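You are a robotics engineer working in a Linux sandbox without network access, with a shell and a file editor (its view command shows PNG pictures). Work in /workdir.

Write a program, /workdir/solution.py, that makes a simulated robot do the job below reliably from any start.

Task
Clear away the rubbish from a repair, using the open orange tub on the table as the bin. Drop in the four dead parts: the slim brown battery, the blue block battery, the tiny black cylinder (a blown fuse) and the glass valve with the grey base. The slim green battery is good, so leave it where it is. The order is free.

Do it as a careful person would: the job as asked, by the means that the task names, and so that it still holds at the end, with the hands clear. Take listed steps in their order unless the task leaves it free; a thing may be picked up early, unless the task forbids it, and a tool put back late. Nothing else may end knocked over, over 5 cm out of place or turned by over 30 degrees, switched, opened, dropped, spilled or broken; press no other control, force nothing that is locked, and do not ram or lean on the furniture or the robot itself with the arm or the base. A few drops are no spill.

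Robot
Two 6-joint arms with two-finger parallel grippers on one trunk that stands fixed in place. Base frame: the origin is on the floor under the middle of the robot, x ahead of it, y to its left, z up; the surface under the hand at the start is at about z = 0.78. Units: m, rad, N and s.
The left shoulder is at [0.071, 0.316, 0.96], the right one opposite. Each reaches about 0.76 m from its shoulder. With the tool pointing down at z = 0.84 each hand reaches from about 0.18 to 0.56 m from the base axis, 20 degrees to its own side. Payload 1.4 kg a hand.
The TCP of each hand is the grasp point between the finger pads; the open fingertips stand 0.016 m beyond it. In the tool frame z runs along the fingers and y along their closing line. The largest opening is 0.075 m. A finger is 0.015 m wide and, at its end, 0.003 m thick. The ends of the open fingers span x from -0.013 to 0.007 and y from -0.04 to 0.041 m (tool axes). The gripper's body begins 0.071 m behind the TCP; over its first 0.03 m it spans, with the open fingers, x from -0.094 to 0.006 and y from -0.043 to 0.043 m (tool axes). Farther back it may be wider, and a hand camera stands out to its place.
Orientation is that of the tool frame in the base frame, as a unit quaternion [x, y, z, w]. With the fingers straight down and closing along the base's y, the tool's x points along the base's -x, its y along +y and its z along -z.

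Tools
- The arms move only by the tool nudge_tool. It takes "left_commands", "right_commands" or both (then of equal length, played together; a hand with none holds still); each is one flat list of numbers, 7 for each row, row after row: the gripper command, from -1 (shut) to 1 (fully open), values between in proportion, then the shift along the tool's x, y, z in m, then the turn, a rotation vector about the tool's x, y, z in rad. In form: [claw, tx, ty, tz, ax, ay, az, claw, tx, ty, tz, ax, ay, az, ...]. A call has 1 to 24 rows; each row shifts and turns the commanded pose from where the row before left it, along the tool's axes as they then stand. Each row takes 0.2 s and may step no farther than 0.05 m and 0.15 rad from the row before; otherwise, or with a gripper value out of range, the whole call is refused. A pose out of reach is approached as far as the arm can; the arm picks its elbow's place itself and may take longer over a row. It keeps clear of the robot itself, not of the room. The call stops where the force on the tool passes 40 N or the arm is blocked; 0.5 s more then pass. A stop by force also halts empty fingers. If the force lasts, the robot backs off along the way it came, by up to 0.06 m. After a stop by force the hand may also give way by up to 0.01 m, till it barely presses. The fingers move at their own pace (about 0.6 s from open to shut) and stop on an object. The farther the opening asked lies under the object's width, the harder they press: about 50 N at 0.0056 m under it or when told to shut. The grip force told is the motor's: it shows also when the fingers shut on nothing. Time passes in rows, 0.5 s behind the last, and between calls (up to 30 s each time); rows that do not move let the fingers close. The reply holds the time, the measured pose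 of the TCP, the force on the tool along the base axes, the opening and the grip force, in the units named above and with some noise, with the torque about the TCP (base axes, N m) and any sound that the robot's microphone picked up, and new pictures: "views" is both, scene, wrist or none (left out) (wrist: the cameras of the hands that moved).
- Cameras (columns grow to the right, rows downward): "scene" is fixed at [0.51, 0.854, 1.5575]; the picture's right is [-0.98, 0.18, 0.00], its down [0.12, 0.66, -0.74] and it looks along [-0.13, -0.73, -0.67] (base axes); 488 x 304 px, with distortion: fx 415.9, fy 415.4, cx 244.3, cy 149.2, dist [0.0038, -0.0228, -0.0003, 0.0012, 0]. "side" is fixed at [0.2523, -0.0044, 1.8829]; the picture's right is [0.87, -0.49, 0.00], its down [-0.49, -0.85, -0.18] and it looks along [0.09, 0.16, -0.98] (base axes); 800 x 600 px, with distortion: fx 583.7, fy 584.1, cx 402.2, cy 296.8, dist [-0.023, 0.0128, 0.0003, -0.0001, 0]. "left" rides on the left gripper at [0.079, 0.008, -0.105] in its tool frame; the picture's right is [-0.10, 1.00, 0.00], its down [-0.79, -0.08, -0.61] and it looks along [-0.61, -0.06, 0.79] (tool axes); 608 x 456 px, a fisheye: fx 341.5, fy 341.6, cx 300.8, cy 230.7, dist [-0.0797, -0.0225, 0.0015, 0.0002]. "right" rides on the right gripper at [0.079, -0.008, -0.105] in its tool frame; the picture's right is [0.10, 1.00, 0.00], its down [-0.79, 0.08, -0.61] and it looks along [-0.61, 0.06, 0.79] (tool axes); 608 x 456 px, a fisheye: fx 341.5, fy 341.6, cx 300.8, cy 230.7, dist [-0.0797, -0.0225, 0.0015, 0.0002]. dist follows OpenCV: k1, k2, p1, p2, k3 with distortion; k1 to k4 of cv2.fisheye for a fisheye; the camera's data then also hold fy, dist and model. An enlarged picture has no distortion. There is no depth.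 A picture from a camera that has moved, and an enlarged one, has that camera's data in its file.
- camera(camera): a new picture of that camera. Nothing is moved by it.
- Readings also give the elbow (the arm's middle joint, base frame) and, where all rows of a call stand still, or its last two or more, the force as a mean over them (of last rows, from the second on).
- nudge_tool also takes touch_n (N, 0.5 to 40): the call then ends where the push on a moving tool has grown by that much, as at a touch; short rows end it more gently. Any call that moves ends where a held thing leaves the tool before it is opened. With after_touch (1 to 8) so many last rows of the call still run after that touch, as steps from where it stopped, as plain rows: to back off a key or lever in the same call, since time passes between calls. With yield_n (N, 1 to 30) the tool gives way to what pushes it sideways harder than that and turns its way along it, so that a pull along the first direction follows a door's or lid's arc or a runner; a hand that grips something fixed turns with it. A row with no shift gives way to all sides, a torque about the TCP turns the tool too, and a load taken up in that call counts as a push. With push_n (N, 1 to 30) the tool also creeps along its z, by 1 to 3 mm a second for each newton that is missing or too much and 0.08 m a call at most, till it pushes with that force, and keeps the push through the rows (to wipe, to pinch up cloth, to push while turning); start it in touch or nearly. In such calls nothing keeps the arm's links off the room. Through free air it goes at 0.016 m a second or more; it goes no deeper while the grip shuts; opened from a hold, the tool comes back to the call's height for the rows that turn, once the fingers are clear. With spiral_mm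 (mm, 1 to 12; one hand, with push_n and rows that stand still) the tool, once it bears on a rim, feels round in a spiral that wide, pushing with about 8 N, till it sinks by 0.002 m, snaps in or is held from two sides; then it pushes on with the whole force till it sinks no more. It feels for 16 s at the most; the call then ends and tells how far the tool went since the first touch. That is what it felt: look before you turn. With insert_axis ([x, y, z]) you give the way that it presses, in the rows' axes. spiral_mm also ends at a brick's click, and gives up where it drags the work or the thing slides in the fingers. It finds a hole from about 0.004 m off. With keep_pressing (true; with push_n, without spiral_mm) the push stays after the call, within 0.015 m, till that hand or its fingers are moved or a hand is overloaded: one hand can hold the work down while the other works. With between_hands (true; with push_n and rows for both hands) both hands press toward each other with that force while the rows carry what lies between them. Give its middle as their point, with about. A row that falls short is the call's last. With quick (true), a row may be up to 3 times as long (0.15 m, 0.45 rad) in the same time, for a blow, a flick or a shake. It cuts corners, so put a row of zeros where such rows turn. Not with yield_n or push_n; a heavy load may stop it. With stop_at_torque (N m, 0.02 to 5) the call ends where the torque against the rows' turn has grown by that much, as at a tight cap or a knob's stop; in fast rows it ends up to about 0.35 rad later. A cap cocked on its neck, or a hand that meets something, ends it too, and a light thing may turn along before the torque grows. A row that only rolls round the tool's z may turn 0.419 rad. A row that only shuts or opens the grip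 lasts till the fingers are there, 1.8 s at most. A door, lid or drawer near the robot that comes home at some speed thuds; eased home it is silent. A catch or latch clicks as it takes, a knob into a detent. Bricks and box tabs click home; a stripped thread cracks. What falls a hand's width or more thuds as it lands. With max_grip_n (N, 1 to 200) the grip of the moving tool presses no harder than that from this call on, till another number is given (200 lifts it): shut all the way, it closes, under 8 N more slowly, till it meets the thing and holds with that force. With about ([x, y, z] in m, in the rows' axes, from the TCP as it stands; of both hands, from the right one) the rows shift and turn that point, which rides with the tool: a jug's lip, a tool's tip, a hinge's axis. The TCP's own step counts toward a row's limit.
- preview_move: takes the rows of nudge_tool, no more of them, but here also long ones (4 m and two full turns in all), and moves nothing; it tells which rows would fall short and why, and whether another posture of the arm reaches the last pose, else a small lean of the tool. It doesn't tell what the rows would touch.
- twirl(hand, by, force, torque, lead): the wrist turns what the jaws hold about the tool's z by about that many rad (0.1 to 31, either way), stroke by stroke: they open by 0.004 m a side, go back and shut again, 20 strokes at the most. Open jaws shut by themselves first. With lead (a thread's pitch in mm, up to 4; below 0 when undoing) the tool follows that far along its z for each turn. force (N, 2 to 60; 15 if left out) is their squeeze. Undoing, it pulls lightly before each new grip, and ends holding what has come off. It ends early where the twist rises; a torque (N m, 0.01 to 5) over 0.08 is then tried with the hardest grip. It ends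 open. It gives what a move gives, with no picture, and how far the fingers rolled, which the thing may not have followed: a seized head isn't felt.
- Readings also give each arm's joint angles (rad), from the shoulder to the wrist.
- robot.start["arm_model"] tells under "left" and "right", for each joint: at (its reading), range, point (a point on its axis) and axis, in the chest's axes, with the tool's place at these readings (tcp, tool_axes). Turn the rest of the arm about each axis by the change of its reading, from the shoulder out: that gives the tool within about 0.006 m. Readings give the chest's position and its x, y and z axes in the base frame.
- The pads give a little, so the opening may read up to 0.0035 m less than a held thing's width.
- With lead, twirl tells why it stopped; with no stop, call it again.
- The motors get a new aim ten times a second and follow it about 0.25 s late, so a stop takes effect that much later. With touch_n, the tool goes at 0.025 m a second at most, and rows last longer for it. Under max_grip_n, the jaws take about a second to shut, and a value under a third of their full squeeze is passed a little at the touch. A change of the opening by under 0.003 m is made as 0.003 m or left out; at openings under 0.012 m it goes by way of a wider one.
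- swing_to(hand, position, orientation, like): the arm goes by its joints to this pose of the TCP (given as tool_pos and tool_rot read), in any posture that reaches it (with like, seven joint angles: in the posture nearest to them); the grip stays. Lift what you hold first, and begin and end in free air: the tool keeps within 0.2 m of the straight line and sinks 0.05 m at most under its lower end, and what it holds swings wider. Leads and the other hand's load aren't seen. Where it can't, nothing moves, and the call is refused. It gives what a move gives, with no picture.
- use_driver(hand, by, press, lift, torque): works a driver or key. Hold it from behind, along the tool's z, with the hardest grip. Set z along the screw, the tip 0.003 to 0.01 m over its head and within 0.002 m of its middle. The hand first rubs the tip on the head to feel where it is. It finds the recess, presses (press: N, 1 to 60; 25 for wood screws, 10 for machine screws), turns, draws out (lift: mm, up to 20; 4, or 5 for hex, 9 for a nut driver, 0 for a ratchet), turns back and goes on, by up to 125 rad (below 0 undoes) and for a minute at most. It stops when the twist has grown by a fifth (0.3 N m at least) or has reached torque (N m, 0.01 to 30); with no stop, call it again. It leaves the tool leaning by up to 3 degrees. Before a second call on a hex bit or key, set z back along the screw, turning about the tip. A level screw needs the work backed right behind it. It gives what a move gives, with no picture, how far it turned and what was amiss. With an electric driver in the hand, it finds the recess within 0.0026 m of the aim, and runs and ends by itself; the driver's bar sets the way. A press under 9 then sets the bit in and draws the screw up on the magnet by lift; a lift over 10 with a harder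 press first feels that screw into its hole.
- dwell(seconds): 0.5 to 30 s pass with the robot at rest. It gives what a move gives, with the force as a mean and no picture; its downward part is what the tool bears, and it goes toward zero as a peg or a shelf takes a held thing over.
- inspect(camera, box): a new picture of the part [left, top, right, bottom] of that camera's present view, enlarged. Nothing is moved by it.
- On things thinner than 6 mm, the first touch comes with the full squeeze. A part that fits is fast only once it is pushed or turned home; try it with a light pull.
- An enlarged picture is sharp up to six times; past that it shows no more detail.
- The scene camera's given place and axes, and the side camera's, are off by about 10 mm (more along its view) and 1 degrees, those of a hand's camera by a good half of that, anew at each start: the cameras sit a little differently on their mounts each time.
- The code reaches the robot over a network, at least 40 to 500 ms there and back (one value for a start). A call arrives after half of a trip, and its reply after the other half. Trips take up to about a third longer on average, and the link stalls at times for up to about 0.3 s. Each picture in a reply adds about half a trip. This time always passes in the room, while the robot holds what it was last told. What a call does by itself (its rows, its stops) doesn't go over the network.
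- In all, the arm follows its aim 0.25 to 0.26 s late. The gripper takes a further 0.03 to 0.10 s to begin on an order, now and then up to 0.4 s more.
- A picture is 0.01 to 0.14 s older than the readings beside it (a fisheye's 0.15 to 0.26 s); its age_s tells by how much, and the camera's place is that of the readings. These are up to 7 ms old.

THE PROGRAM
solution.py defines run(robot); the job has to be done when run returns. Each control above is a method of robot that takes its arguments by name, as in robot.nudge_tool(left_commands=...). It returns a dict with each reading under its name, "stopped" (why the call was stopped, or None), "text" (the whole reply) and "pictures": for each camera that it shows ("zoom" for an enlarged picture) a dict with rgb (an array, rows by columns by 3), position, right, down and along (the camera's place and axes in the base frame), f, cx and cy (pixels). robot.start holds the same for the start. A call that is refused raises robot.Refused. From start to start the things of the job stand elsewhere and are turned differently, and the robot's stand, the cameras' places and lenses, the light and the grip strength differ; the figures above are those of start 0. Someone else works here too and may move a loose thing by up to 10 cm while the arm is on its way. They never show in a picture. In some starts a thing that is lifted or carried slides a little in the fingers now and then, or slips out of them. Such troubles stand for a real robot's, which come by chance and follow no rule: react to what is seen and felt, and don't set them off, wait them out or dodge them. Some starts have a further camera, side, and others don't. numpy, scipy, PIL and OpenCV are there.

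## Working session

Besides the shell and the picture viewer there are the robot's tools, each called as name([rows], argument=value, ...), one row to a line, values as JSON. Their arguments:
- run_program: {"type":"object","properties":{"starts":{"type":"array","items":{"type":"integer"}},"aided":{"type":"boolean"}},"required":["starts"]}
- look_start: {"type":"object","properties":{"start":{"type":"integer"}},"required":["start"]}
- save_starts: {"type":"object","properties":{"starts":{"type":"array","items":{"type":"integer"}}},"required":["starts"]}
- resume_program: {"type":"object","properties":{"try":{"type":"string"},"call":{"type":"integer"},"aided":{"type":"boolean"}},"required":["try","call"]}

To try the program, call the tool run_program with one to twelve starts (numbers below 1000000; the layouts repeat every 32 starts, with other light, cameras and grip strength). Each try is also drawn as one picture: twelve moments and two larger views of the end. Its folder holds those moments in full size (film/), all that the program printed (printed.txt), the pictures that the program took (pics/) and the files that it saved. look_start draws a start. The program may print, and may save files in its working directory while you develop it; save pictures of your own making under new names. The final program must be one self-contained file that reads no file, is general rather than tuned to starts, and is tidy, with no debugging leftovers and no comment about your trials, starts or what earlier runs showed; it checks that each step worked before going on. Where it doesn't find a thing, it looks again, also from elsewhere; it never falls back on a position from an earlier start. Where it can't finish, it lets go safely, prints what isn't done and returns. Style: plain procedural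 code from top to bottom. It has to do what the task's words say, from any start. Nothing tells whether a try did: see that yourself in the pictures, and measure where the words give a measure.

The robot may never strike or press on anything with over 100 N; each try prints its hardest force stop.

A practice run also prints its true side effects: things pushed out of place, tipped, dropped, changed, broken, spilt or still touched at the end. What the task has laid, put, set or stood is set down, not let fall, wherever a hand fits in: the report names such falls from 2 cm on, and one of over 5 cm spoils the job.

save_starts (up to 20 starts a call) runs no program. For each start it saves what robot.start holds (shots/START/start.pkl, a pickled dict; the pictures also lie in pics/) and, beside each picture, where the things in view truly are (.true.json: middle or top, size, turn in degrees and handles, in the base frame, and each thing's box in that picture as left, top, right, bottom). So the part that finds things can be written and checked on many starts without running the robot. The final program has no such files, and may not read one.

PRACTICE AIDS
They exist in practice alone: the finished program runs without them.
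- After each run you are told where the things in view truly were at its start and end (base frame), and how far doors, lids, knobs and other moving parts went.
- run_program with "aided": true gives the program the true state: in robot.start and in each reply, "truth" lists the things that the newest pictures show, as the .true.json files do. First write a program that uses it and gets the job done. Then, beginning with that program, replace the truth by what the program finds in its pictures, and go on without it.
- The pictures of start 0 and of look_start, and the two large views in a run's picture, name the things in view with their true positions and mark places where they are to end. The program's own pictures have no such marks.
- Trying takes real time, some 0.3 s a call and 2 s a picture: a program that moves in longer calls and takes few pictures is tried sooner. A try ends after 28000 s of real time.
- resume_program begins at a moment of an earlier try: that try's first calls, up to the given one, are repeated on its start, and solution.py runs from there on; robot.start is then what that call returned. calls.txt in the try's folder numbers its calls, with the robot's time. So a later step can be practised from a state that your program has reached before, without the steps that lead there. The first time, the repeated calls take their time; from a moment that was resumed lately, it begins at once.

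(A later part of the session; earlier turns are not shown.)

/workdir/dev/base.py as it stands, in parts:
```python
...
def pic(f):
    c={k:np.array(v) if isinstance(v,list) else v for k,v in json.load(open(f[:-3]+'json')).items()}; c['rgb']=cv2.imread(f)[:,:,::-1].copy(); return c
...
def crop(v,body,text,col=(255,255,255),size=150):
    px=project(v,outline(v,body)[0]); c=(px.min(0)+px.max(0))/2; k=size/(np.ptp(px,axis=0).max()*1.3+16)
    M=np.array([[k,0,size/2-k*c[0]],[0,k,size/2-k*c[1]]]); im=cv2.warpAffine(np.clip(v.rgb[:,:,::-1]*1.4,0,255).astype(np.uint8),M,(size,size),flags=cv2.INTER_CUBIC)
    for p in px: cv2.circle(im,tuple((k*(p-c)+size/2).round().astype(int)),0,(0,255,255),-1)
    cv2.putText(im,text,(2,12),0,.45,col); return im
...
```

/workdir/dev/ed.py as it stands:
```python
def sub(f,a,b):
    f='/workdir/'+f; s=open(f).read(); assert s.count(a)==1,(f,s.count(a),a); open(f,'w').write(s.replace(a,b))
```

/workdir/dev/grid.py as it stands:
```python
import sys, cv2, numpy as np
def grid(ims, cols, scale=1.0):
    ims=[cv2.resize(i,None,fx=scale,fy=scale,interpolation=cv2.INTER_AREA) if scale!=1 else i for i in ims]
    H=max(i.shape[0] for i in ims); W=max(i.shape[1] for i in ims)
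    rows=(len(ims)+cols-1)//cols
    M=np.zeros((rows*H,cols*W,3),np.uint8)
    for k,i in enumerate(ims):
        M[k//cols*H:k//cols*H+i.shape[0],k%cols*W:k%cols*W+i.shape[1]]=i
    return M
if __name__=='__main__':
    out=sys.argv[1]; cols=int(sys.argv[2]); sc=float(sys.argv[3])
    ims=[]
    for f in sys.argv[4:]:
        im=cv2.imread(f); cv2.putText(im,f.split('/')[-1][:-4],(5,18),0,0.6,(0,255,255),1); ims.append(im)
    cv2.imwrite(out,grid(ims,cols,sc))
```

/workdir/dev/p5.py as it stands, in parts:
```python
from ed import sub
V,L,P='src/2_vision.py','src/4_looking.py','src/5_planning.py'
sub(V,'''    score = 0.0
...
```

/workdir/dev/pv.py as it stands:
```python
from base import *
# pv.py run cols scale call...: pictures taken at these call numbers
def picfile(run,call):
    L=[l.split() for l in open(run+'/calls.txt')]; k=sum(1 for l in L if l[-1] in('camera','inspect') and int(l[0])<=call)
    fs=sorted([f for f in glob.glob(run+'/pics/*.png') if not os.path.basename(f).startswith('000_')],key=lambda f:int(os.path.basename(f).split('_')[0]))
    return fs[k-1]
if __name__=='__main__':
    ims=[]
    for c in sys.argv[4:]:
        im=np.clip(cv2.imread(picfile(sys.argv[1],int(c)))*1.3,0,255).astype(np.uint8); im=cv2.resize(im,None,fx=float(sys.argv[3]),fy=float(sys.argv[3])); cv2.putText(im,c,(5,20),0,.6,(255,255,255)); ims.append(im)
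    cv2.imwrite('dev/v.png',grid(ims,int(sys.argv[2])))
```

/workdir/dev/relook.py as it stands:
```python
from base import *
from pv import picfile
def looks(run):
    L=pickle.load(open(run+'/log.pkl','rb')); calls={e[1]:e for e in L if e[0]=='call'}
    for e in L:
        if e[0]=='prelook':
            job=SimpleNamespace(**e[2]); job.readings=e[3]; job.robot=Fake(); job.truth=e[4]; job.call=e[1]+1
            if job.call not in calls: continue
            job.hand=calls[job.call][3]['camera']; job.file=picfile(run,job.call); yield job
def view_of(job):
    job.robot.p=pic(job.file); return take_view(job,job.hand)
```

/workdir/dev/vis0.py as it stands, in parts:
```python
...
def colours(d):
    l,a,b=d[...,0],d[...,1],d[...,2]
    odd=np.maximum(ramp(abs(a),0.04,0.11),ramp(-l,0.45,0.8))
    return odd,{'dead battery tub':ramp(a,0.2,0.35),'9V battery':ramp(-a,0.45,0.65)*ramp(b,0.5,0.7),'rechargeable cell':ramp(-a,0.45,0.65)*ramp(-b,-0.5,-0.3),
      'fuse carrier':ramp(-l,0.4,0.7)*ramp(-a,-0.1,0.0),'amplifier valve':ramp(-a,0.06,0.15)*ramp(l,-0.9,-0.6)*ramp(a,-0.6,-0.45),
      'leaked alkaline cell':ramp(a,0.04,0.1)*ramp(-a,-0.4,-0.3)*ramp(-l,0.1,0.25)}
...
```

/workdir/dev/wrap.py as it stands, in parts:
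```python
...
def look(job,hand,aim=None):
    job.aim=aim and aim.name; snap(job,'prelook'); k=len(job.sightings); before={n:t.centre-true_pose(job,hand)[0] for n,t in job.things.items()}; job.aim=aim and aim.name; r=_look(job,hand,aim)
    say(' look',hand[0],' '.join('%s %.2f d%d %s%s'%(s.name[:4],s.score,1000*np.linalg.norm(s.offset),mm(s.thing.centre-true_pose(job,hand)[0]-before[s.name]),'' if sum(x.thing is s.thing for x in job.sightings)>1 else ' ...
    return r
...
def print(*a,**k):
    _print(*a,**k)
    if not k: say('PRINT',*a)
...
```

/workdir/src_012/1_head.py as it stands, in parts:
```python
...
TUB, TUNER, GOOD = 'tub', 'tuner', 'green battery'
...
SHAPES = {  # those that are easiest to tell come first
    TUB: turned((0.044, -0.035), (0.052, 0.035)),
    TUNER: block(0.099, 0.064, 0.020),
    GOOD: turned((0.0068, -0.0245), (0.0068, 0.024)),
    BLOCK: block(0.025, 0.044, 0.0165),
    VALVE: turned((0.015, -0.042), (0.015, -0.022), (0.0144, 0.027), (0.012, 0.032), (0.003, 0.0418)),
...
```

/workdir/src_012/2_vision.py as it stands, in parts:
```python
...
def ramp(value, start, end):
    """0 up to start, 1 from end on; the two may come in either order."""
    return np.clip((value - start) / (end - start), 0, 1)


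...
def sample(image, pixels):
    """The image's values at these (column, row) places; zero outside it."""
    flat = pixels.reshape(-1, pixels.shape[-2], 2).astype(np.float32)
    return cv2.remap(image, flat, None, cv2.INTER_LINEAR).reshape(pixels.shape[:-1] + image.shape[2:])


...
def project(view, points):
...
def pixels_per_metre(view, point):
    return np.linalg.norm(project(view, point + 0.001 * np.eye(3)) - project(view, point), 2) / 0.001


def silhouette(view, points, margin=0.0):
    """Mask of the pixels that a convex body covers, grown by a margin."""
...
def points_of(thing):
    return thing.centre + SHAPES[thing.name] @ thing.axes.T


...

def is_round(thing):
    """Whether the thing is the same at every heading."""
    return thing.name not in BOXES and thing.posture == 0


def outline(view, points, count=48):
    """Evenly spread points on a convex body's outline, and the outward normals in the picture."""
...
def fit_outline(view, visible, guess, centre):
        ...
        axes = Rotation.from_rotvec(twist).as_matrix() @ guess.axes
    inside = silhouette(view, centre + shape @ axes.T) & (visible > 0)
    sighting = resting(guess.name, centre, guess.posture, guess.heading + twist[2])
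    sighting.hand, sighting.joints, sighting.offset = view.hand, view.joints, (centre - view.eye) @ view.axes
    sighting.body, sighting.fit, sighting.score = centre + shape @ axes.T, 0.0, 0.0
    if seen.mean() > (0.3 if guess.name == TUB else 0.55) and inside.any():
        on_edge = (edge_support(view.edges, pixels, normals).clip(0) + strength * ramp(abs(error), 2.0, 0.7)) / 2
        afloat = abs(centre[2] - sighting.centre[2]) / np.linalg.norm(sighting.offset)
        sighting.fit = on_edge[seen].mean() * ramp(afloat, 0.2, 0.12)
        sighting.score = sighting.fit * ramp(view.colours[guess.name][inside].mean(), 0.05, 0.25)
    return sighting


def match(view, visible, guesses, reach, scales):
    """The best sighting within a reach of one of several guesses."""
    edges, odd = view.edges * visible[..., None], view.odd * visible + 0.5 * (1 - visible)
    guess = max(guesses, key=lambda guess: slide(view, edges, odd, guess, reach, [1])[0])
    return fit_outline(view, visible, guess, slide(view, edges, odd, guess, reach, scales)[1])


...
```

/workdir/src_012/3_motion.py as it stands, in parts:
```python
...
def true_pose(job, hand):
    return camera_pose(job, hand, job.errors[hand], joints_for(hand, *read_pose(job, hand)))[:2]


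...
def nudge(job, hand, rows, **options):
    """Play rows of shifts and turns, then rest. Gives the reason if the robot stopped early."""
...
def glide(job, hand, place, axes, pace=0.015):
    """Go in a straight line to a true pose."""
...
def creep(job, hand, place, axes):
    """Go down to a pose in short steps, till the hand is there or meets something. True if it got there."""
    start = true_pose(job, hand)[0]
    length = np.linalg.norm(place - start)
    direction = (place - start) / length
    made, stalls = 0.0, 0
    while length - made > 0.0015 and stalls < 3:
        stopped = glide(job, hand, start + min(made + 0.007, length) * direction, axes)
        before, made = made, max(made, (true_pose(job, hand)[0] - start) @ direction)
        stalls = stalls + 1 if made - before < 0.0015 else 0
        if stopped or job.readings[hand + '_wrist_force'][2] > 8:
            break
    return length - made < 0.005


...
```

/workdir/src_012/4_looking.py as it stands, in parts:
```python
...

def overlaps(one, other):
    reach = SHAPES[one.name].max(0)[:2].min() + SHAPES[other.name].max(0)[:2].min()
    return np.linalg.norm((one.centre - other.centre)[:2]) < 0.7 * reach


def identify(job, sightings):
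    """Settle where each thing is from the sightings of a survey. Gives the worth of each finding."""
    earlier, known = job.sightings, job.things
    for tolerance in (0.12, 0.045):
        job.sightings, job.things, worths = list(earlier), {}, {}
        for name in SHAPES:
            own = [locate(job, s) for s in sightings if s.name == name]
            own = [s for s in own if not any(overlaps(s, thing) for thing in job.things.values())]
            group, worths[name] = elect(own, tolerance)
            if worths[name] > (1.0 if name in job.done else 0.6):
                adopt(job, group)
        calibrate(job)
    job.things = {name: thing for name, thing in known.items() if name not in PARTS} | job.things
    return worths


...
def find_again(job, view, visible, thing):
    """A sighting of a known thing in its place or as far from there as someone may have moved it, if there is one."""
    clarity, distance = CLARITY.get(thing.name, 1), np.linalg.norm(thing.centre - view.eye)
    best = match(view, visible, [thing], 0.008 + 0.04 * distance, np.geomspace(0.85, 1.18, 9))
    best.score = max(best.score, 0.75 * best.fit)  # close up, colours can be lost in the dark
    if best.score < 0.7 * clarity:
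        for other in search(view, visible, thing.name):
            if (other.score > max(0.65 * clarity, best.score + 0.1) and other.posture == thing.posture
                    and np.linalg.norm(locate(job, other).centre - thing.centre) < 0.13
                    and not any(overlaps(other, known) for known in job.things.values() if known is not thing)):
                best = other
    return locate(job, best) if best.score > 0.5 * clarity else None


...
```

```bash
cd /workdir; cat > dev/ev11.py <<'EOF'
from relook import *
import base
# replay whole look() on all looks of the runs; report adoptions and how the tub's sightings fare against the truth
ims=[]; T=[]
for run in sys.argv[2:]:
    for job in looks('runs/'+run):
        job.robot.p=pic(job.file); views=[]; found=[]
        tv,fa,cal=base.take_view,base.find_again,base.calibrate
        def tv2(*a): views.append(tv(*a)); return views[-1]
        def fa2(job,view,visible,thing,*a):
            s=fa(job,view,visible,thing,*a); found.append((thing,s,visible.copy())); return s
        base.take_view,base.find_again,base.calibrate=tv2,fa2,lambda j:None
        aim=job.things[job.aim] if job.aim else None
        before=dict(job.things); base.look(job,job.hand,aim)
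        base.take_view,base.find_again,base.calibrate=tv,fa,cal
        v=views[0]
        for th,s,vis in found:
            if not s:
                if th.name==TUB: T.append((0,0,0,0,0,th is aim))
                continue
            new=job.things[th.name] is not before[th.name]
            err=np.linalg.norm((s.centre-job.truth[th.name]['centre'])[:2]) if th.name in job.truth else -1
            fr=sample(vis,project(v,outline(v,s.body)[0])).mean()
            shore=silhouette(v,s.body,0.012)&~silhouette(v,s.body,0.003)&(vis>0)
            spill=v.colours[th.name][shore].mean() if shore.any() else 0
            if th.name==TUB: T.append((s.score,s.fit,fr,spill,err,th is aim))
            if new or (th.name==TUB and err>0.015):
                txt='%s#%d %s%s'%(run[4:].replace('start',''),job.call,th.name[:4],'*' if th is aim else '')
                print(txt,'NEW' if new else '','score %.2f fit %.2f vis %.2f spill %.2f err %d gap %d'%(s.score,s.fit,fr,spill,1000*err,1000*np.linalg.norm(s.centre-th.centre)),flush=True)
                ims.append(crop(v,s.body,txt,size=200))
T=np.array(T); ok=T[:,0]>0
print(len(T),'tub looks, unseen',(~ok).sum(),'as aim',(~ok&(T[:,5]>0)).sum()); print(np.percentile(T[ok],[0,5,25,50,75,95,100],axis=0))
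if ims: cv2.imwrite(sys.argv[1],grid(ims[:32],8))
EOF
(python3 dev/ev11.py dev/v1.png 013_start44 013_start36 013_start35 013_start47 012_start1 012_start10 > dev/e1.txt 2>&1 &
python3 dev/ev11.py dev/v2.png 012_start19 012_start20 012_start25 012_start27 012_start6 012_start7 > dev/e2.txt 2>&1; wait); cat dev/e1.txt dev/e2.txt
```

```text
44#146 tub*  score 0.94 fit 0.94 vis 0.79 spill 0.00 err 28 gap 2
44#151 tub*  score 0.83 fit 0.83 vis 0.83 spill 0.00 err 25 gap 2
44#174 tub  score 0.96 fit 0.96 vis 1.00 spill 0.00 err 27 gap 1
44#177 tub  score 0.92 fit 0.92 vis 0.81 spill 0.00 err 30 gap 4
44#182 tub  score 0.95 fit 0.95 vis 0.73 spill 0.00 err 30 gap 3
44#243 tub  score 0.95 fit 0.95 vis 1.00 spill 0.00 err 28 gap 1
44#248 tub  score 0.91 fit 0.91 vis 0.83 spill 0.00 err 30 gap 2
44#255 tub  score 0.95 fit 0.95 vis 0.76 spill 0.00 err 30 gap 3
44#262 tub*  score 0.91 fit 0.91 vis 0.90 spill 0.00 err 27 gap 1
44#264 tub*  score 0.87 fit 0.87 vis 0.79 spill 0.00 err 27 gap 1
44#288 tub  score 0.95 fit 0.95 vis 1.00 spill 0.00 err 28 gap 1
44#291 tub  score 0.93 fit 0.93 vis 0.92 spill 0.00 err 25 gap 3
44#298 tub  score 0.96 fit 0.96 vis 0.77 spill 0.00 err 27 gap 2
44#360 tub  score 0.91 fit 0.91 vis 1.00 spill 0.00 err 31 gap 3
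44#363 tub  score 0.94 fit 0.94 vis 0.59 spill 0.00 err 29 gap 1
44#367 tub NEW score 0.91 fit 0.91 vis 0.63 spill 0.15 err 103 gap 75
44#374 tub* NEW score 0.81 fit 0.81 vis 1.00 spill 0.43 err 66 gap 37
44#379 tub* NEW score 0.95 fit 0.95 vis 1.00 spill 0.00 err 27 gap 36
44#384 tub*  score 0.90 fit 0.90 vis 0.92 spill 0.00 err 30 gap 3
44#389 tub*  score 0.90 fit 0.90 vis 0.73 spill 0.00 err 26 gap 2
44#411 tub* NEW score 0.84 fit 0.84 vis 0.83 spill 0.00 err 29 gap 61
44#416 tub*  score 0.97 fit 0.97 vis 0.92 spill 0.00 err 27 gap 1
44#419 tub*  score 0.94 fit 0.94 vis 0.75 spill 0.00 err 27 gap 2
44#443 tub  score 0.98 fit 0.98 vis 1.00 spill 0.00 err 27 gap 2
44#448 tub  score 0.99 fit 0.99 vis 0.74 spill 0.00 err 27 gap 1
44#456 tub  score 0.99 fit 0.99 vis 0.60 spill 0.00 err 30 gap 4
44#517 tub  score 0.99 fit 0.99 vis 0.90 spill 0.00 err 29 gap 2
44#522 tub  score 0.99 fit 0.99 vis 0.60 spill 0.00 err 30 gap 2
44#530 tub  score 0.99 fit 0.99 vis 0.54 spill 0.00 err 28 gap 0
44#537 tub*  score 0.95 fit 0.95 vis 0.79 spill 0.00 err 26 gap 1
44#540 tub*  score 0.96 fit 0.96 vis 0.83 spill 0.00 err 29 gap 3
36#54 tub  score 0.94 fit 0.94 vis 1.00 spill 0.00 err 16 gap 6
36#58 tub  score 0.95 fit 0.95 vis 1.00 spill 0.00 err 17 gap 2
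36#61 tub  score 0.96 fit 0.96 vis 0.82 spill 0.00 err 19 gap 2
36#68 tub  score 0.85 fit 0.85 vis 0.75 spill 0.10 err 17 gap 5
36#129 tub  score 0.96 fit 0.96 vis 0.85 spill 0.00 err 19 gap 3
36#134 tub  score 0.96 fit 0.96 vis 0.73 spill 0.00 err 20 gap 2
36#138 tub  score 0.96 fit 0.96 vis 0.73 spill 0.00 err 20 gap 2
36#145 tub*  score 0.92 fit 0.92 vis 0.81 spill 0.00 err 21 gap 1
36#148 tub*  score 0.93 fit 0.93 vis 0.81 spill 0.00 err 20 gap 1
36#171 tub  score 0.95 fit 0.95 vis 0.91 spill 0.00 err 24 gap 5
36#173 tub  score 0.88 fit 0.88 vis 0.78 spill 0.00 err 25 gap 5
36#178 tub  score 0.92 fit 0.92 vis 0.83 spill 0.01 err 23 gap 3
36#239 tub  score 0.96 fit 0.96 vis 1.00 spill 0.00 err 23 gap 2
36#244 tub  score 0.94 fit 0.94 vis 0.85 spill 0.01 err 24 gap 3
36#249 tub  score 0.99 fit 0.99 vis 0.75 spill 0.00 err 25 gap 3
36#259 tub*  score 0.93 fit 0.93 vis 0.85 spill 0.00 err 20 gap 2
36#262 tub*  score 0.81 fit 0.81 vis 0.90 spill 0.00 err 19 gap 2
36#287 tub  score 0.95 fit 0.95 vis 1.00 spill 0.00 err 22 gap 1
36#290 tub  score 0.97 fit 0.97 vis 0.75 spill 0.00 err 20 gap 1
36#297 tub  score 0.99 fit 0.99 vis 0.62 spill 0.00 err 21 gap 2
36#401 tub  score 0.96 fit 0.96 vis 1.00 spill 0.00 err 21 gap 1
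36#406 tub  score 0.94 fit 0.94 vis 0.92 spill 0.00 err 22 gap 2
36#415 tub  score 0.94 fit 0.94 vis 0.75 spill 0.00 err 24 gap 3
36#520 tub  score 0.95 fit 0.95 vis 1.00 spill 0.00 err 20 gap 0
36#525 tub  score 0.98 fit 0.98 vis 0.67 spill 0.00 err 21 gap 0
36#534 tub  score 0.99 fit 0.99 vis 0.56 spill 0.00 err 23 gap 3
36#542 tub*  score 0.86 fit 0.86 vis 0.62 spill 0.00 err 21 gap 1
36#545 tub*  score 0.84 fit 0.84 vis 0.81 spill 0.00 err 20 gap 0
36#744 fuse* NEW score 0.53 fit 0.70 vis 1.00 spill 0.00 err 155 gap 19
36#750 fuse* NEW score 0.52 fit 0.70 vis 1.00 spill 0.00 err 160 gap 10
36#750 tub  score 0.98 fit 0.98 vis 0.65 spill 0.00 err 21 gap 1
36#752 tub  score 0.99 fit 0.99 vis 0.72 spill 0.00 err 21 gap 1
36#755 tub  score 0.96 fit 0.96 vis 0.62 spill 0.00 err 23 gap 2
36#759 tub  score 0.78 fit 0.78 vis 0.65 spill 0.06 err 26 gap 6
35#181 tub NEW score 0.76 fit 0.76 vis 0.58 spill 0.00 err 33 gap 29
10#53 tub  score 0.98 fit 0.98 vis 1.00 spill 0.00 err 25 gap 5
10#56 tub  score 0.99 fit 0.99 vis 0.83 spill 0.00 err 23 gap 1
10#60 tub  score 0.99 fit 0.99 vis 0.79 spill 0.00 err 26 gap 3
10#67 tub*  score 0.99 fit 0.99 vis 0.77 spill 0.00 err 18 gap 5
10#69 tub*  score 0.94 fit 0.94 vis 0.65 spill 0.00 err 20 gap 2
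10#94 tub  score 0.88 fit 0.88 vis 0.74 spill 0.13 err 17 gap 12
10#99 tub  score 0.66 fit 0.66 vis 0.66 spill 0.22 err 53 gap 64
10#107 tub*  score 0.96 fit 0.96 vis 0.88 spill 0.00 err 27 gap 1
10#110 tub*  score 0.96 fit 0.96 vis 0.92 spill 0.00 err 24 gap 4
10#134 tub  score 0.99 fit 0.99 vis 0.63 spill 0.00 err 28 gap 3
10#147 tub*  score 0.96 fit 0.96 vis 0.83 spill 0.00 err 26 gap 1
10#152 tub*  score 0.95 fit 0.95 vis 0.85 spill 0.00 err 26 gap 4
10#197 tub*  score 0.95 fit 0.95 vis 0.62 spill 0.00 err 28 gap 0
10#200 tub*  score 0.93 fit 0.93 vis 0.58 spill 0.01 err 28 gap 1
147 tub looks, unseen 0 as aim 0
[[0.659 0.659 0.396 0.    0.001 0.   ]
 [0.818 0.818 0.544 0.    0.002 0.   ]
 [0.921 0.921 0.666 0.    0.005 0.   ]
 [0.954 0.954 0.792 0.    0.019 0.   ]
 [0.978 0.978 0.893 0.    0.026 1.   ]
 [0.991 0.991 1.    0.093 0.031 1.   ]
 [0.993 0.993 1.    0.427 0.103 1.   ]]
20#101 tub  score 0.95 fit 0.95 vis 1.00 spill 0.00 err 15 gap 4
20#218 tub*  score 0.91 fit 0.91 vis 0.65 spill 0.00 err 15 gap 4
20#222 tub*  score 0.97 fit 0.97 vis 0.46 spill 0.00 err 15 gap 1
25#53 tub  score 0.93 fit 0.93 vis 0.90 spill 0.00 err 17 gap 3
25#56 tub  score 0.99 fit 0.99 vis 0.69 spill 0.00 err 19 gap 2
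25#60 tub  score 0.99 fit 0.99 vis 0.49 spill 0.00 err 17 gap 1
25#67 tub*  score 0.92 fit 0.92 vis 0.80 spill 0.00 err 19 gap 2
25#72 tub*  score 0.87 fit 0.87 vis 0.56 spill 0.00 err 15 gap 4
25#96 tub  score 0.90 fit 0.90 vis 1.00 spill 0.00 err 18 gap 4
25#99 tub  score 1.00 fit 1.00 vis 0.69 spill 0.04 err 18 gap 3
25#105 tub  score 0.99 fit 0.99 vis 0.60 spill 0.02 err 17 gap 1
25#114 tub*  score 0.91 fit 0.91 vis 1.00 spill 0.00 err 19 gap 3
25#117 tub*  score 0.96 fit 0.96 vis 0.60 spill 0.00 err 15 gap 2
25#155 tub*  score 0.92 fit 0.92 vis 0.85 spill 0.00 err 21 gap 2
25#158 tub*  score 0.92 fit 0.92 vis 0.52 spill 0.00 err 18 gap 1
25#182 tub  score 0.88 fit 0.88 vis 0.79 spill 0.00 err 21 gap 2
25#197 tub*  score 0.94 fit 0.94 vis 0.62 spill 0.00 err 18 gap 0
25#199 tub*  score 0.99 fit 0.99 vis 0.40 spill 0.00 err 16 gap 1
27#117 tub*  score 0.98 fit 0.98 vis 1.00 spill 0.00 err 18 gap 6
27#120 tub*  score 0.97 fit 0.97 vis 0.54 spill 0.00 err 15 gap 2
27#144 tub  score 0.98 fit 0.98 vis 1.00 spill 0.00 err 17 gap 7
27#151 tub  score 0.99 fit 0.99 vis 0.90 spill 0.00 err 17 gap 4
27#158 tub*  score 0.98 fit 0.98 vis 0.85 spill 0.00 err 16 gap 3
27#219 tub*  score 0.96 fit 0.96 vis 0.62 spill 0.00 err 17 gap 4
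27#222 tub*  score 0.97 fit 0.97 vis 0.42 spill 0.00 err 22 gap 10
6#69 tub*  score 0.94 fit 0.94 vis 0.78 spill 0.00 err 16 gap 1
6#71 tub*  score 0.94 fit 0.94 vis 0.77 spill 0.00 err 15 gap 0
6#106 tub  score 0.98 fit 0.98 vis 0.71 spill 0.00 err 16 gap 4
6#111 tub  score 0.99 fit 0.99 vis 0.62 spill 0.00 err 16 gap 2
6#113 tub  score 0.99 fit 0.99 vis 0.60 spill 0.00 err 17 gap 2
6#123 tub*  score 0.96 fit 0.96 vis 0.84 spill 0.00 err 19 gap 2
6#126 tub*  score 0.93 fit 0.93 vis 0.84 spill 0.00 err 18 gap 2
6#150 tub  score 0.95 fit 0.95 vis 1.00 spill 0.00 err 17 gap 1
6#154 tub  score 0.96 fit 0.96 vis 1.00 spill 0.00 err 18 gap 1
6#160 tub  score 0.96 fit 0.96 vis 0.90 spill 0.00 err 20 gap 2
6#170 tub*  score 0.96 fit 0.96 vis 0.85 spill 0.00 err 18 gap 0
6#172 tub*  score 0.94 fit 0.94 vis 0.90 spill 0.00 err 18 gap 0
6#213 tub*  score 0.99 fit 0.99 vis 0.75 spill 0.00 err 20 gap 2
6#218 tub*  score 0.99 fit 0.99 vis 0.39 spill 0.00 err 16 gap 2
100 tub looks, unseen 0 as aim 0
[[0.783 0.783 0.391 0.    0.    0.   ]
 [0.875 0.875 0.456 0.    0.003 0.   ]
 [0.938 0.938 0.604 0.    0.006 0.   ]
 [0.96  0.96  0.76  0.    0.011 1.   ]
 [0.983 0.983 0.944 0.    0.017 1.   ]
 [0.993 0.993 1.    0.    0.02  1.   ]
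 [0.996 0.996 1.    0.036 0.022 1.   ]]
```

```bash
cd /workdir; PYTHONPATH=dev python3 - <<'EOF'
from ed import sub
sub('src/4_looking.py','''    best = match(view, visible, [thing], 0.008 + 0.04 * distance, np.geomspace(0.85, 1.18, 9))
''','''    usual, resized = (match(view, visible, [thing], 0.008 + 0.04 * distance, scales)
                      for scales in ((0.97, 1, 1.03), np.geomspace(0.85, 1.18, 9)))
    best = resized if resized.fit > usual.fit + 0.08 else usual
''')
sub('dev/ev11.py',"if new or (th.name==TUB and err>0.015):","if new or (th.name==TUB and (spill>0.08 or np.linalg.norm(s.centre-th.centre)>0.008)):")
EOF
(python3 dev/ev11.py dev/v1.png 013_start44 013_start36 013_start35 013_start47 012_start1 012_start10 > dev/e1.txt 2>&1 &
python3 dev/ev11.py dev/v2.png 012_start19 012_start20 012_start25 012_start27 012_start6 012_start7 > dev/e2.txt 2>&1; wait); cat dev/e1.txt dev/e2.txt
```

```text
44#374 tub* NEW score 0.83 fit 0.83 vis 1.00 spill 0.43 err 68 gap 36
44#379 tub* NEW score 0.95 fit 0.95 vis 1.00 spill 0.00 err 27 gap 36
44#411 tub* NEW score 0.84 fit 0.84 vis 0.83 spill 0.00 err 29 gap 61
36#744 fuse* NEW score 0.53 fit 0.71 vis 1.00 spill 0.00 err 155 gap 19
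36#750 fuse* NEW score 0.52 fit 0.69 vis 1.00 spill 0.00 err 160 gap 10
35#181 tub  score 0.95 fit 0.95 vis 0.52 spill 0.10 err 5 gap 1
47#132 tub  score 0.97 fit 0.97 vis 0.48 spill 0.00 err 12 gap 11
147 tub looks, unseen 0 as aim 0
[[0.801 0.801 0.396 0.    0.001 0.   ]
 [0.888 0.888 0.538 0.    0.003 0.   ]
 [0.936 0.936 0.655 0.    0.005 0.   ]
 [0.956 0.956 0.792 0.    0.019 0.   ]
 [0.978 0.978 0.895 0.    0.026 1.   ]
 [0.991 0.991 1.    0.007 0.03  1.   ]
 [0.994 0.994 1.    0.425 0.068 1.   ]]
19#229 tub*  score 0.97 fit 0.97 vis 0.40 spill 0.00 err 3 gap 8
27#222 tub*  score 0.95 fit 0.95 vis 0.41 spill 0.00 err 21 gap 10
100 tub looks, unseen 0 as aim 0
[[0.875 0.875 0.375 0.    0.001 0.   ]
 [0.903 0.903 0.456 0.    0.003 0.   ]
 [0.937 0.937 0.604 0.    0.006 0.   ]
 [0.957 0.957 0.766 0.    0.011 1.   ]
 [0.983 0.983 0.947 0.    0.017 1.   ]
 [0.992 0.992 1.    0.    0.02  1.   ]
 [0.996 0.996 1.    0.036 0.022 1.   ]]
```

```bash
cd /workdir; PYTHONPATH=dev python3 - <<'EOF'
from ed import sub
sub('src/2_vision.py','''        sighting.fit = on_edge[seen].mean() * ramp(afloat, 0.2, 0.12)
''','''        sighting.fit = on_edge[seen].mean() * ramp(afloat, 0.2, 0.12)
        if guess.name == TUB:  # its label has edges too, but with orange beyond them
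            beyond = pixels + 0.006 * pixels_per_metre(view, centre) * normals
            sighting.fit *= ramp(sample(view.colours[TUB], beyond)[seen].mean(), 0.45, 0.15)
''')
# shape-aware overlaps, things that are still to do first
sub('src/4_looking.py','''def overlaps(one, other):
    reach = SHAPES[one.name].max(0)[:2].min() + SHAPES[other.name].max(0)[:2].min()
    return np.linalg.norm((one.centre - other.centre)[:2]) < 0.7 * reach
''','''def overlaps(one, other):
    """Whether two things would stand on the same patch of the table."""
    return footprints_meet(*(thing.centre + 0.7 * (points_of(thing) - thing.centre) for thing in (one, other)))
''')
sub('src/4_looking.py','''        for name in SHAPES:
            own = [locate''','''        for name in sorted(SHAPES, key=lambda name: name in job.done):
            own = [locate''')
sub('src/2_vision.py','''def is_round(thing):''','''def footprints_meet(points, others):
    hulls = (cv2.convexHull(np.float32(1000 * p[:, :2])) for p in (points, others))
    return cv2.intersectConvexConvex(*hulls)[0] > 0


def is_round(thing):''')
# creep: take back what the command ran ahead
sub('src/3_motion.py','''    made, stalls = 0.0, 0
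    while length - made > 0.0015 and stalls < 3:
        stopped = glide(job, hand, start + min(made + 0.007, length) * direction, axes)
        before, made = made, max(made, (true_pose(job, hand)[0] - start) @ direction)
        stalls = stalls + 1 if made - before < 0.0015 else 0
        if stopped or job.readings[hand + '_wrist_force'][2] > 8:
            break
    return length - made < 0.005
''','''    made, lead, stalls = 0.0, 0.0, 0
    while length - made > 0.0015 and stalls < 3:
        step = min(0.007, length - made)
        if glide(job, hand, start + (made + step) * direction, axes):
            return False
        before, made = made, max(made, (true_pose(job, hand)[0] - start) @ direction)
        lead += step - (made - before)
        stalls = stalls + 1 if made - before < 0.0015 else 0
        if job.readings[hand + '_wrist_force'][2] > 8:
            break
    if lead > 0.01:  # the soft arm presses the harder the farther its command has run ahead
        nudge(job, hand, [[*((0.008 - lead) * direction @ axes), 0, 0, 0]])
    return length - made < 0.005
''')
EOF
(python3 dev/ev11.py dev/v1.png 013_start44 013_start35 > dev/e1.txt 2>&1 &
python3 dev/ev8.py 013_start36:-1 013_start36:-2 013_start36:-3 013_start36:-4 > dev/e2.txt 2>&1; wait); cat dev/e1.txt dev/e2.txt; grep -h "creep" runs/012*/trace.txt | awk '{print $3,$4,$5,$6,$7,$8,$9,$10}' | head -70
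```

```text
44#374 tub* NEW score 0.95 fit 0.95 vis 0.89 spill 0.00 err 32 gap 71
44#379 tub* NEW score 0.95 fit 0.95 vis 1.00 spill 0.00 err 27 gap 36
44#411 tub* NEW score 0.84 fit 0.84 vis 0.83 spill 0.00 err 29 gap 61
35#181 tub  score 0.95 fit 0.95 vis 0.52 spill 0.10 err 5 gap 1
58 tub looks, unseen 0 as aim 0
[[0.833 0.833 0.5   0.    0.004 0.   ]
 [0.889 0.889 0.52  0.    0.005 0.   ]
 [0.935 0.935 0.709 0.    0.006 0.   ]
 [0.96  0.96  0.792 0.    0.026 0.   ]
 [0.979 0.979 0.896 0.    0.029 1.   ]
 [0.989 0.989 1.    0.006 0.031 1.   ]
 [0.994 0.994 1.    0.096 0.032 1.   ]]
013_start36:-1 tub 4.06/0.64(41,51,p0)  blue 0.00/0.00  valv 0.00/0.13  fuse 0.00/0.00  brow 0.00/0.51(69,44,p1) t14
013_start36:-2 tub 5.29/0.72(42,52,p0)  blue 0.00/0.00  valv 0.00/0.16  fuse 0.00/0.00  brow 0.00/0.19 t19
013_start36:-3 tub 4.05/0.62(41,51,p0)  blue 0.00/0.00  valv 0.00/0.00  fuse 0.00/1.05(33,-2,p1)  brow 1.62P/0.51(69,43,p1) t17
013_start36:-4 tub 5.37/0.66(43,51,p0)  blue 0.00/0.00  valv 0.00/0.17  fuse 0.00/0.38  brow 1.13P/0.12 t20
3 [1, 1, 0] True [0.6, 0.8, 1.7]
13 [0, 0, -1] True [-0.1, 0.5, 1.1]
5 [0, 0, 0] True [0.4, -1.3, 0.9]
10 [0, -1, 0] True [0.4, -0.5, 1.1]
6 [-1, 0, -1] True [-1.6, 0.9, 2.0]
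15 [0, 0, 1] True [-2.3, 3.0, 1.8]
6 [0, -1, 0] True [-0.3, 0.8, 2.0]
14 [0, 0, -1] True [-0.4, -0.2, 0.9]
3 [-2, 0, -1] True [-6.3, -1.1, 1.4]
9 [-1, 0, 1] True [0.7, 0.0, 1.0]
4 [2, -1, 2] True [-0.3, -0.3, 3.1]
11 [0, 0, -1] True [-1.5, 0.3, 1.2]
5 [-4, 0, -1] True [-3.1, -0.7, 1.9]
15 [-1, 0, -3] True [4.1, -0.4, 0.6]
7 [0, -1, 1] True [-6.4, 5.1, 0.5]
13 [-1, 0, -1] True [3.0, -0.3, 1.1]
4 [0, -1, 0] True [0.9, -1.0, 2.4]
12 [-1, 0, -4] True [1.0, 0.1, 1.1]
4 [-1, 3, 0] True [-1.4, 2.1, 1.9]
10 [1, 0, 0] True [0.9, -1.5, 1.8]
6 [-1, 0, -2] True [-2.9, 0.8, 0.9]
14 [0, 0, -2] True [1.1, -1.1, 0.5]
11 [0, 0, 1] True [-5.9, -0.4, 0.4]
12 [0, 0, 1] True [-7.4, -4.1, 0.8]
4 [1, 0, 0] True [-4.4, 0.3, 0.6]
9 [-2, 0, 0] True [1.7, -0.8, 0.0]
5 [0, -1, 0] True [-8.0, 4.8, 1.0]
9 [-1, 0, -5] True [4.2, -1.9, 0.4]
6 [-1, 1, -1] True [-4.3, -0.2, 1.3]
12 [0, 0, -2] True [7.1, -2.6, -0.3]
14 [0, 0, 0] True [-8.0, -2.0, 1.3]
12 [-1, 0, -7] True [-6.7, -3.6, -0.1]
3 [-3, -1, -1] True [-2.4, -1.2, 1.5]
14 [1, 1, -1] True [-0.1, -0.2, 0.1]
5 [0, -1, -1] True [-0.7, 0.6, 1.0]
11 [-1, -1, -1] True [-1.8, -0.4, 1.7]
6 [0, 0, 1] True [-1.5, -3.7, 2.4]
11 [0, 0, 1] True [-1.0, 0.4, 1.7]
7 [0, 0, 0] True [0.2, 0.1, 2.3]
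11 [-1, 0, -2] True [-4.7, -2.2, 0.7]
4 [0, 1, 1] True [-2.1, 2.1, 1.8]
12 [-1, 0, -5] True [-7.9, 3.4, -1.3]
5 [1, -1, 2] True [-1.5, 2.6, 1.8]
11 [-1, 1, -2] True [-0.9, -0.2, 1.1]
6 [0, 0, 0] True [-4.0, 1.1, 1.5]
13 [1, -1, -1] True [5.2, -1.8, 1.6]
14 [0, 1, 0] True [-2.3, 0.2, 2.4]
12 [0, 0, -1] True [1.9, -1.0, 0.5]
3 [0, -1, 0] True [0.2, -0.2, 1.3]
15 [0, 0, -2] True [-6.4, 3.0, 0.3]
4 [-3, 3, 0] True [-2.9, 4.3, 0.5]
11 [-1, 0, -1] True [-4.5, 2.1, 1.3]
5 [1, 0, 0] True [-12.2, 1.3, 0.0]
11 [0, 0, 0] True [0.4, -0.1, 1.3]
8 [-1, 1, 0] True [-8.7, 8.4, 0.5]
14 [0, 1, 1] True [6.5, -2.1, 0.2]
3 [0, 0, 0] True [-6.6, 2.1, 1.2]
15 [0, 0, 1] True [-3.9, 3.1, 1.1]
4 [2, 1, 1] True [-1.2, -1.7, 0.6]
9 [0, 0, -1] True [-6.0, -2.1, 1.3]
5 [1, 0, 1] True [-4.7, -2.8, 1.5]
12 [0, 0, -1] True [1.1, 0.9, 2.6]
6 [0, 0, 1] True [-2.5, -1.6, 2.8]
11 [-1, 0, -1] True [-4.0, -0.9, 1.9]
8 [1, 0, 1] True [-3.8, -1.2, 1.6]
15 [-1, 0, -1] True [-0.2, -0.1, 2.0]
```

```bash
cd /workdir; cat dev/plan1.py; python3 dev/plan1.py 0 1 2 3 4 5 > dev/p_old1.txt 2>&1 & python3 dev/plan1.py 8 9 11 12 13 14 > dev/p_old2.txt 2>&1; wait; cat dev/p_old1.txt dev/p_old2.txt
```

```text
from base import *
def deg(c): return np.degrees(np.arccos(np.clip(c,-1,1)))
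def simulate(job,s):
    job.sightings=[SimpleNamespace(thing=t) for t in job.things.values()]; t0=time.time(); out=[]
    for n in [n for n in PARTS if n in job.things]:
        for again in range(2):
            g=choose_grip(job,job.things[n])
            if not g: out.append(n[:4]+' NO GRIP'); job.things.pop(n); break
            old=job.things.pop(n); r=plan_delivery(job,g); P=r.places[-1]+g.points@r.axes.T
            if not r.aim:
                job.things[n]=resting(n,P.mean(0),old.posture,old.heading+np.arctan2(*(r.axes@g.axes.T)[[1,0],0])); out.append(n[:4]+' RELAY '+g.hand[0]+str(P.mean(0)[:2].round(2))); continue
            P-=job.things[TUB].centre; c=(P.mean(0)[:2]*1000).round().astype(int); P[:,2]=-0.029+np.ptp(SHAPES[n][:,2]); job.rubbish.append(P); job.done.append(n)
            out.append('%s %s g%.0f c%.1f r%.0f/%.0f b%.0f %d,%d%s'%(n[:4],g.hand[0],deg(-g.axes[2,2]),g.cost,deg(-r.axes[2,2]),deg(r.axes[2]@g.axes[2]),(r.bottom-TABLE)*1000,*c,' SHORT!' if leeway(job,g.hand,r.places[0],r.axes)<0 else '')); break
    print(s,' | '.join(out),'%.0fs'%(time.time()-t0),flush=True)
if __name__=='__main__':
  for s in map(int,sys.argv[1:]) if len(sys.argv)>1 else range(32):
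    job=blank(); job.things=layout(s); simulate(job,s)
0 blue l g15 c1.1 r15/10 b9 0,14 | fuse l g15 c0.7 r15/0 b25 0,7 | brow l g30 c0.9 r30/0 b7 14,-21 | valv l g25 c1.4 r20/5 b14 -14,-14 33s
1 blue l g20 c1.2 r20/13 b10 -7,-14 | fuse r g15 c0.8 r15/0 b25 -7,-7 | brow l g10 c0.6 r5/5 b6 -14,21 | valv r g15 c1.3 r20/5 b6 14,14 51s
2 blue r g20 c1.2 r30/19 b26 14,-7 | fuse l g35 c1.0 r35/0 b25 7,-7 | brow r g45 c1.2 r45/0 b10 0,28 | valv r g40 c1.7 r40/0 b8 -21,7 25s
3 blue l g15 c1.1 r20/13 b12 7,-14 | fuse l g15 c0.7 r15/0 b25 7,-7 | brow l g10 c0.6 r10/0 b6 -21,0 | valv r g35 c1.6 r35/0 b25 -21,0 29s
4 blue r g15 c1.1 r15/10 b9 0,-14 | fuse r g10 c0.6 r10/0 b25 -14,-14 | brow r g35 c1.0 r35/0 b6 14,21 | valv r g20 c1.3 r25/5 b6 -14,14 45s
5 blue l g25 c1.2 r30/19 b26 14,7 | fuse l g30 c0.9 r30/0 b25 7,7 | brow l g40 c1.0 r40/0 b6 0,-21 | valv r g60 c2.0 r55/5 b16 -21,0 19s
8 blue l g15 c1.2 r35/25 b28 7,-14 | fuse l g40 c2.1 r40/0 b25 14,-14 | brow l g40 c1.0 r40/0 b25 -7,-14 | valv r g60 c2.1 r60/0 b6 0,21 20s
9 blue l g50 c2.4 r50/0 b42 14,-7 | fuse l g50 c1.3 r50/0 b25 21,-14 | brow l g50 c1.2 r50/0 b25 0,-14 | valv l g60 c2.1 r55/5 b7 -14,7 15s
11 blue l g30 c1.4 r45/15 b35 0,-7 | fuse l g45 c1.2 r45/0 b26 14,-7 | brow l g40 c1.0 r40/0 b25 -14,0 | valv l g55 c2.0 r55/0 b25 -14,0 12s
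12 blue r g25 c1.5 r25/17 b20 7,14 | fuse r g30 c1.0 r30/0 b25 7,7 | brow l g45 c1.1 r45/0 b10 14,-21 | valv r g40 c1.7 r30/10 b6 -7,-14 19s
13 blue r g40 c2.4 r55/15 b43 14,7 | fuse r g40 c1.1 r50/10 b34 7,7 | brow r g55 c1.3 r55/0 b25 28,0 | valv r g50 c1.9 r50/0 b11 -21,-7 14s
14 blue r g0 c1.5 r20/20 b10 14,-7 | fuse r g10 c0.8 r10/0 b25 0,-14 | brow r g5 c0.7 r0/5 b6 -21,-14 | valv r g0 c1.4 r0/0 b6 -14,14 32s
```

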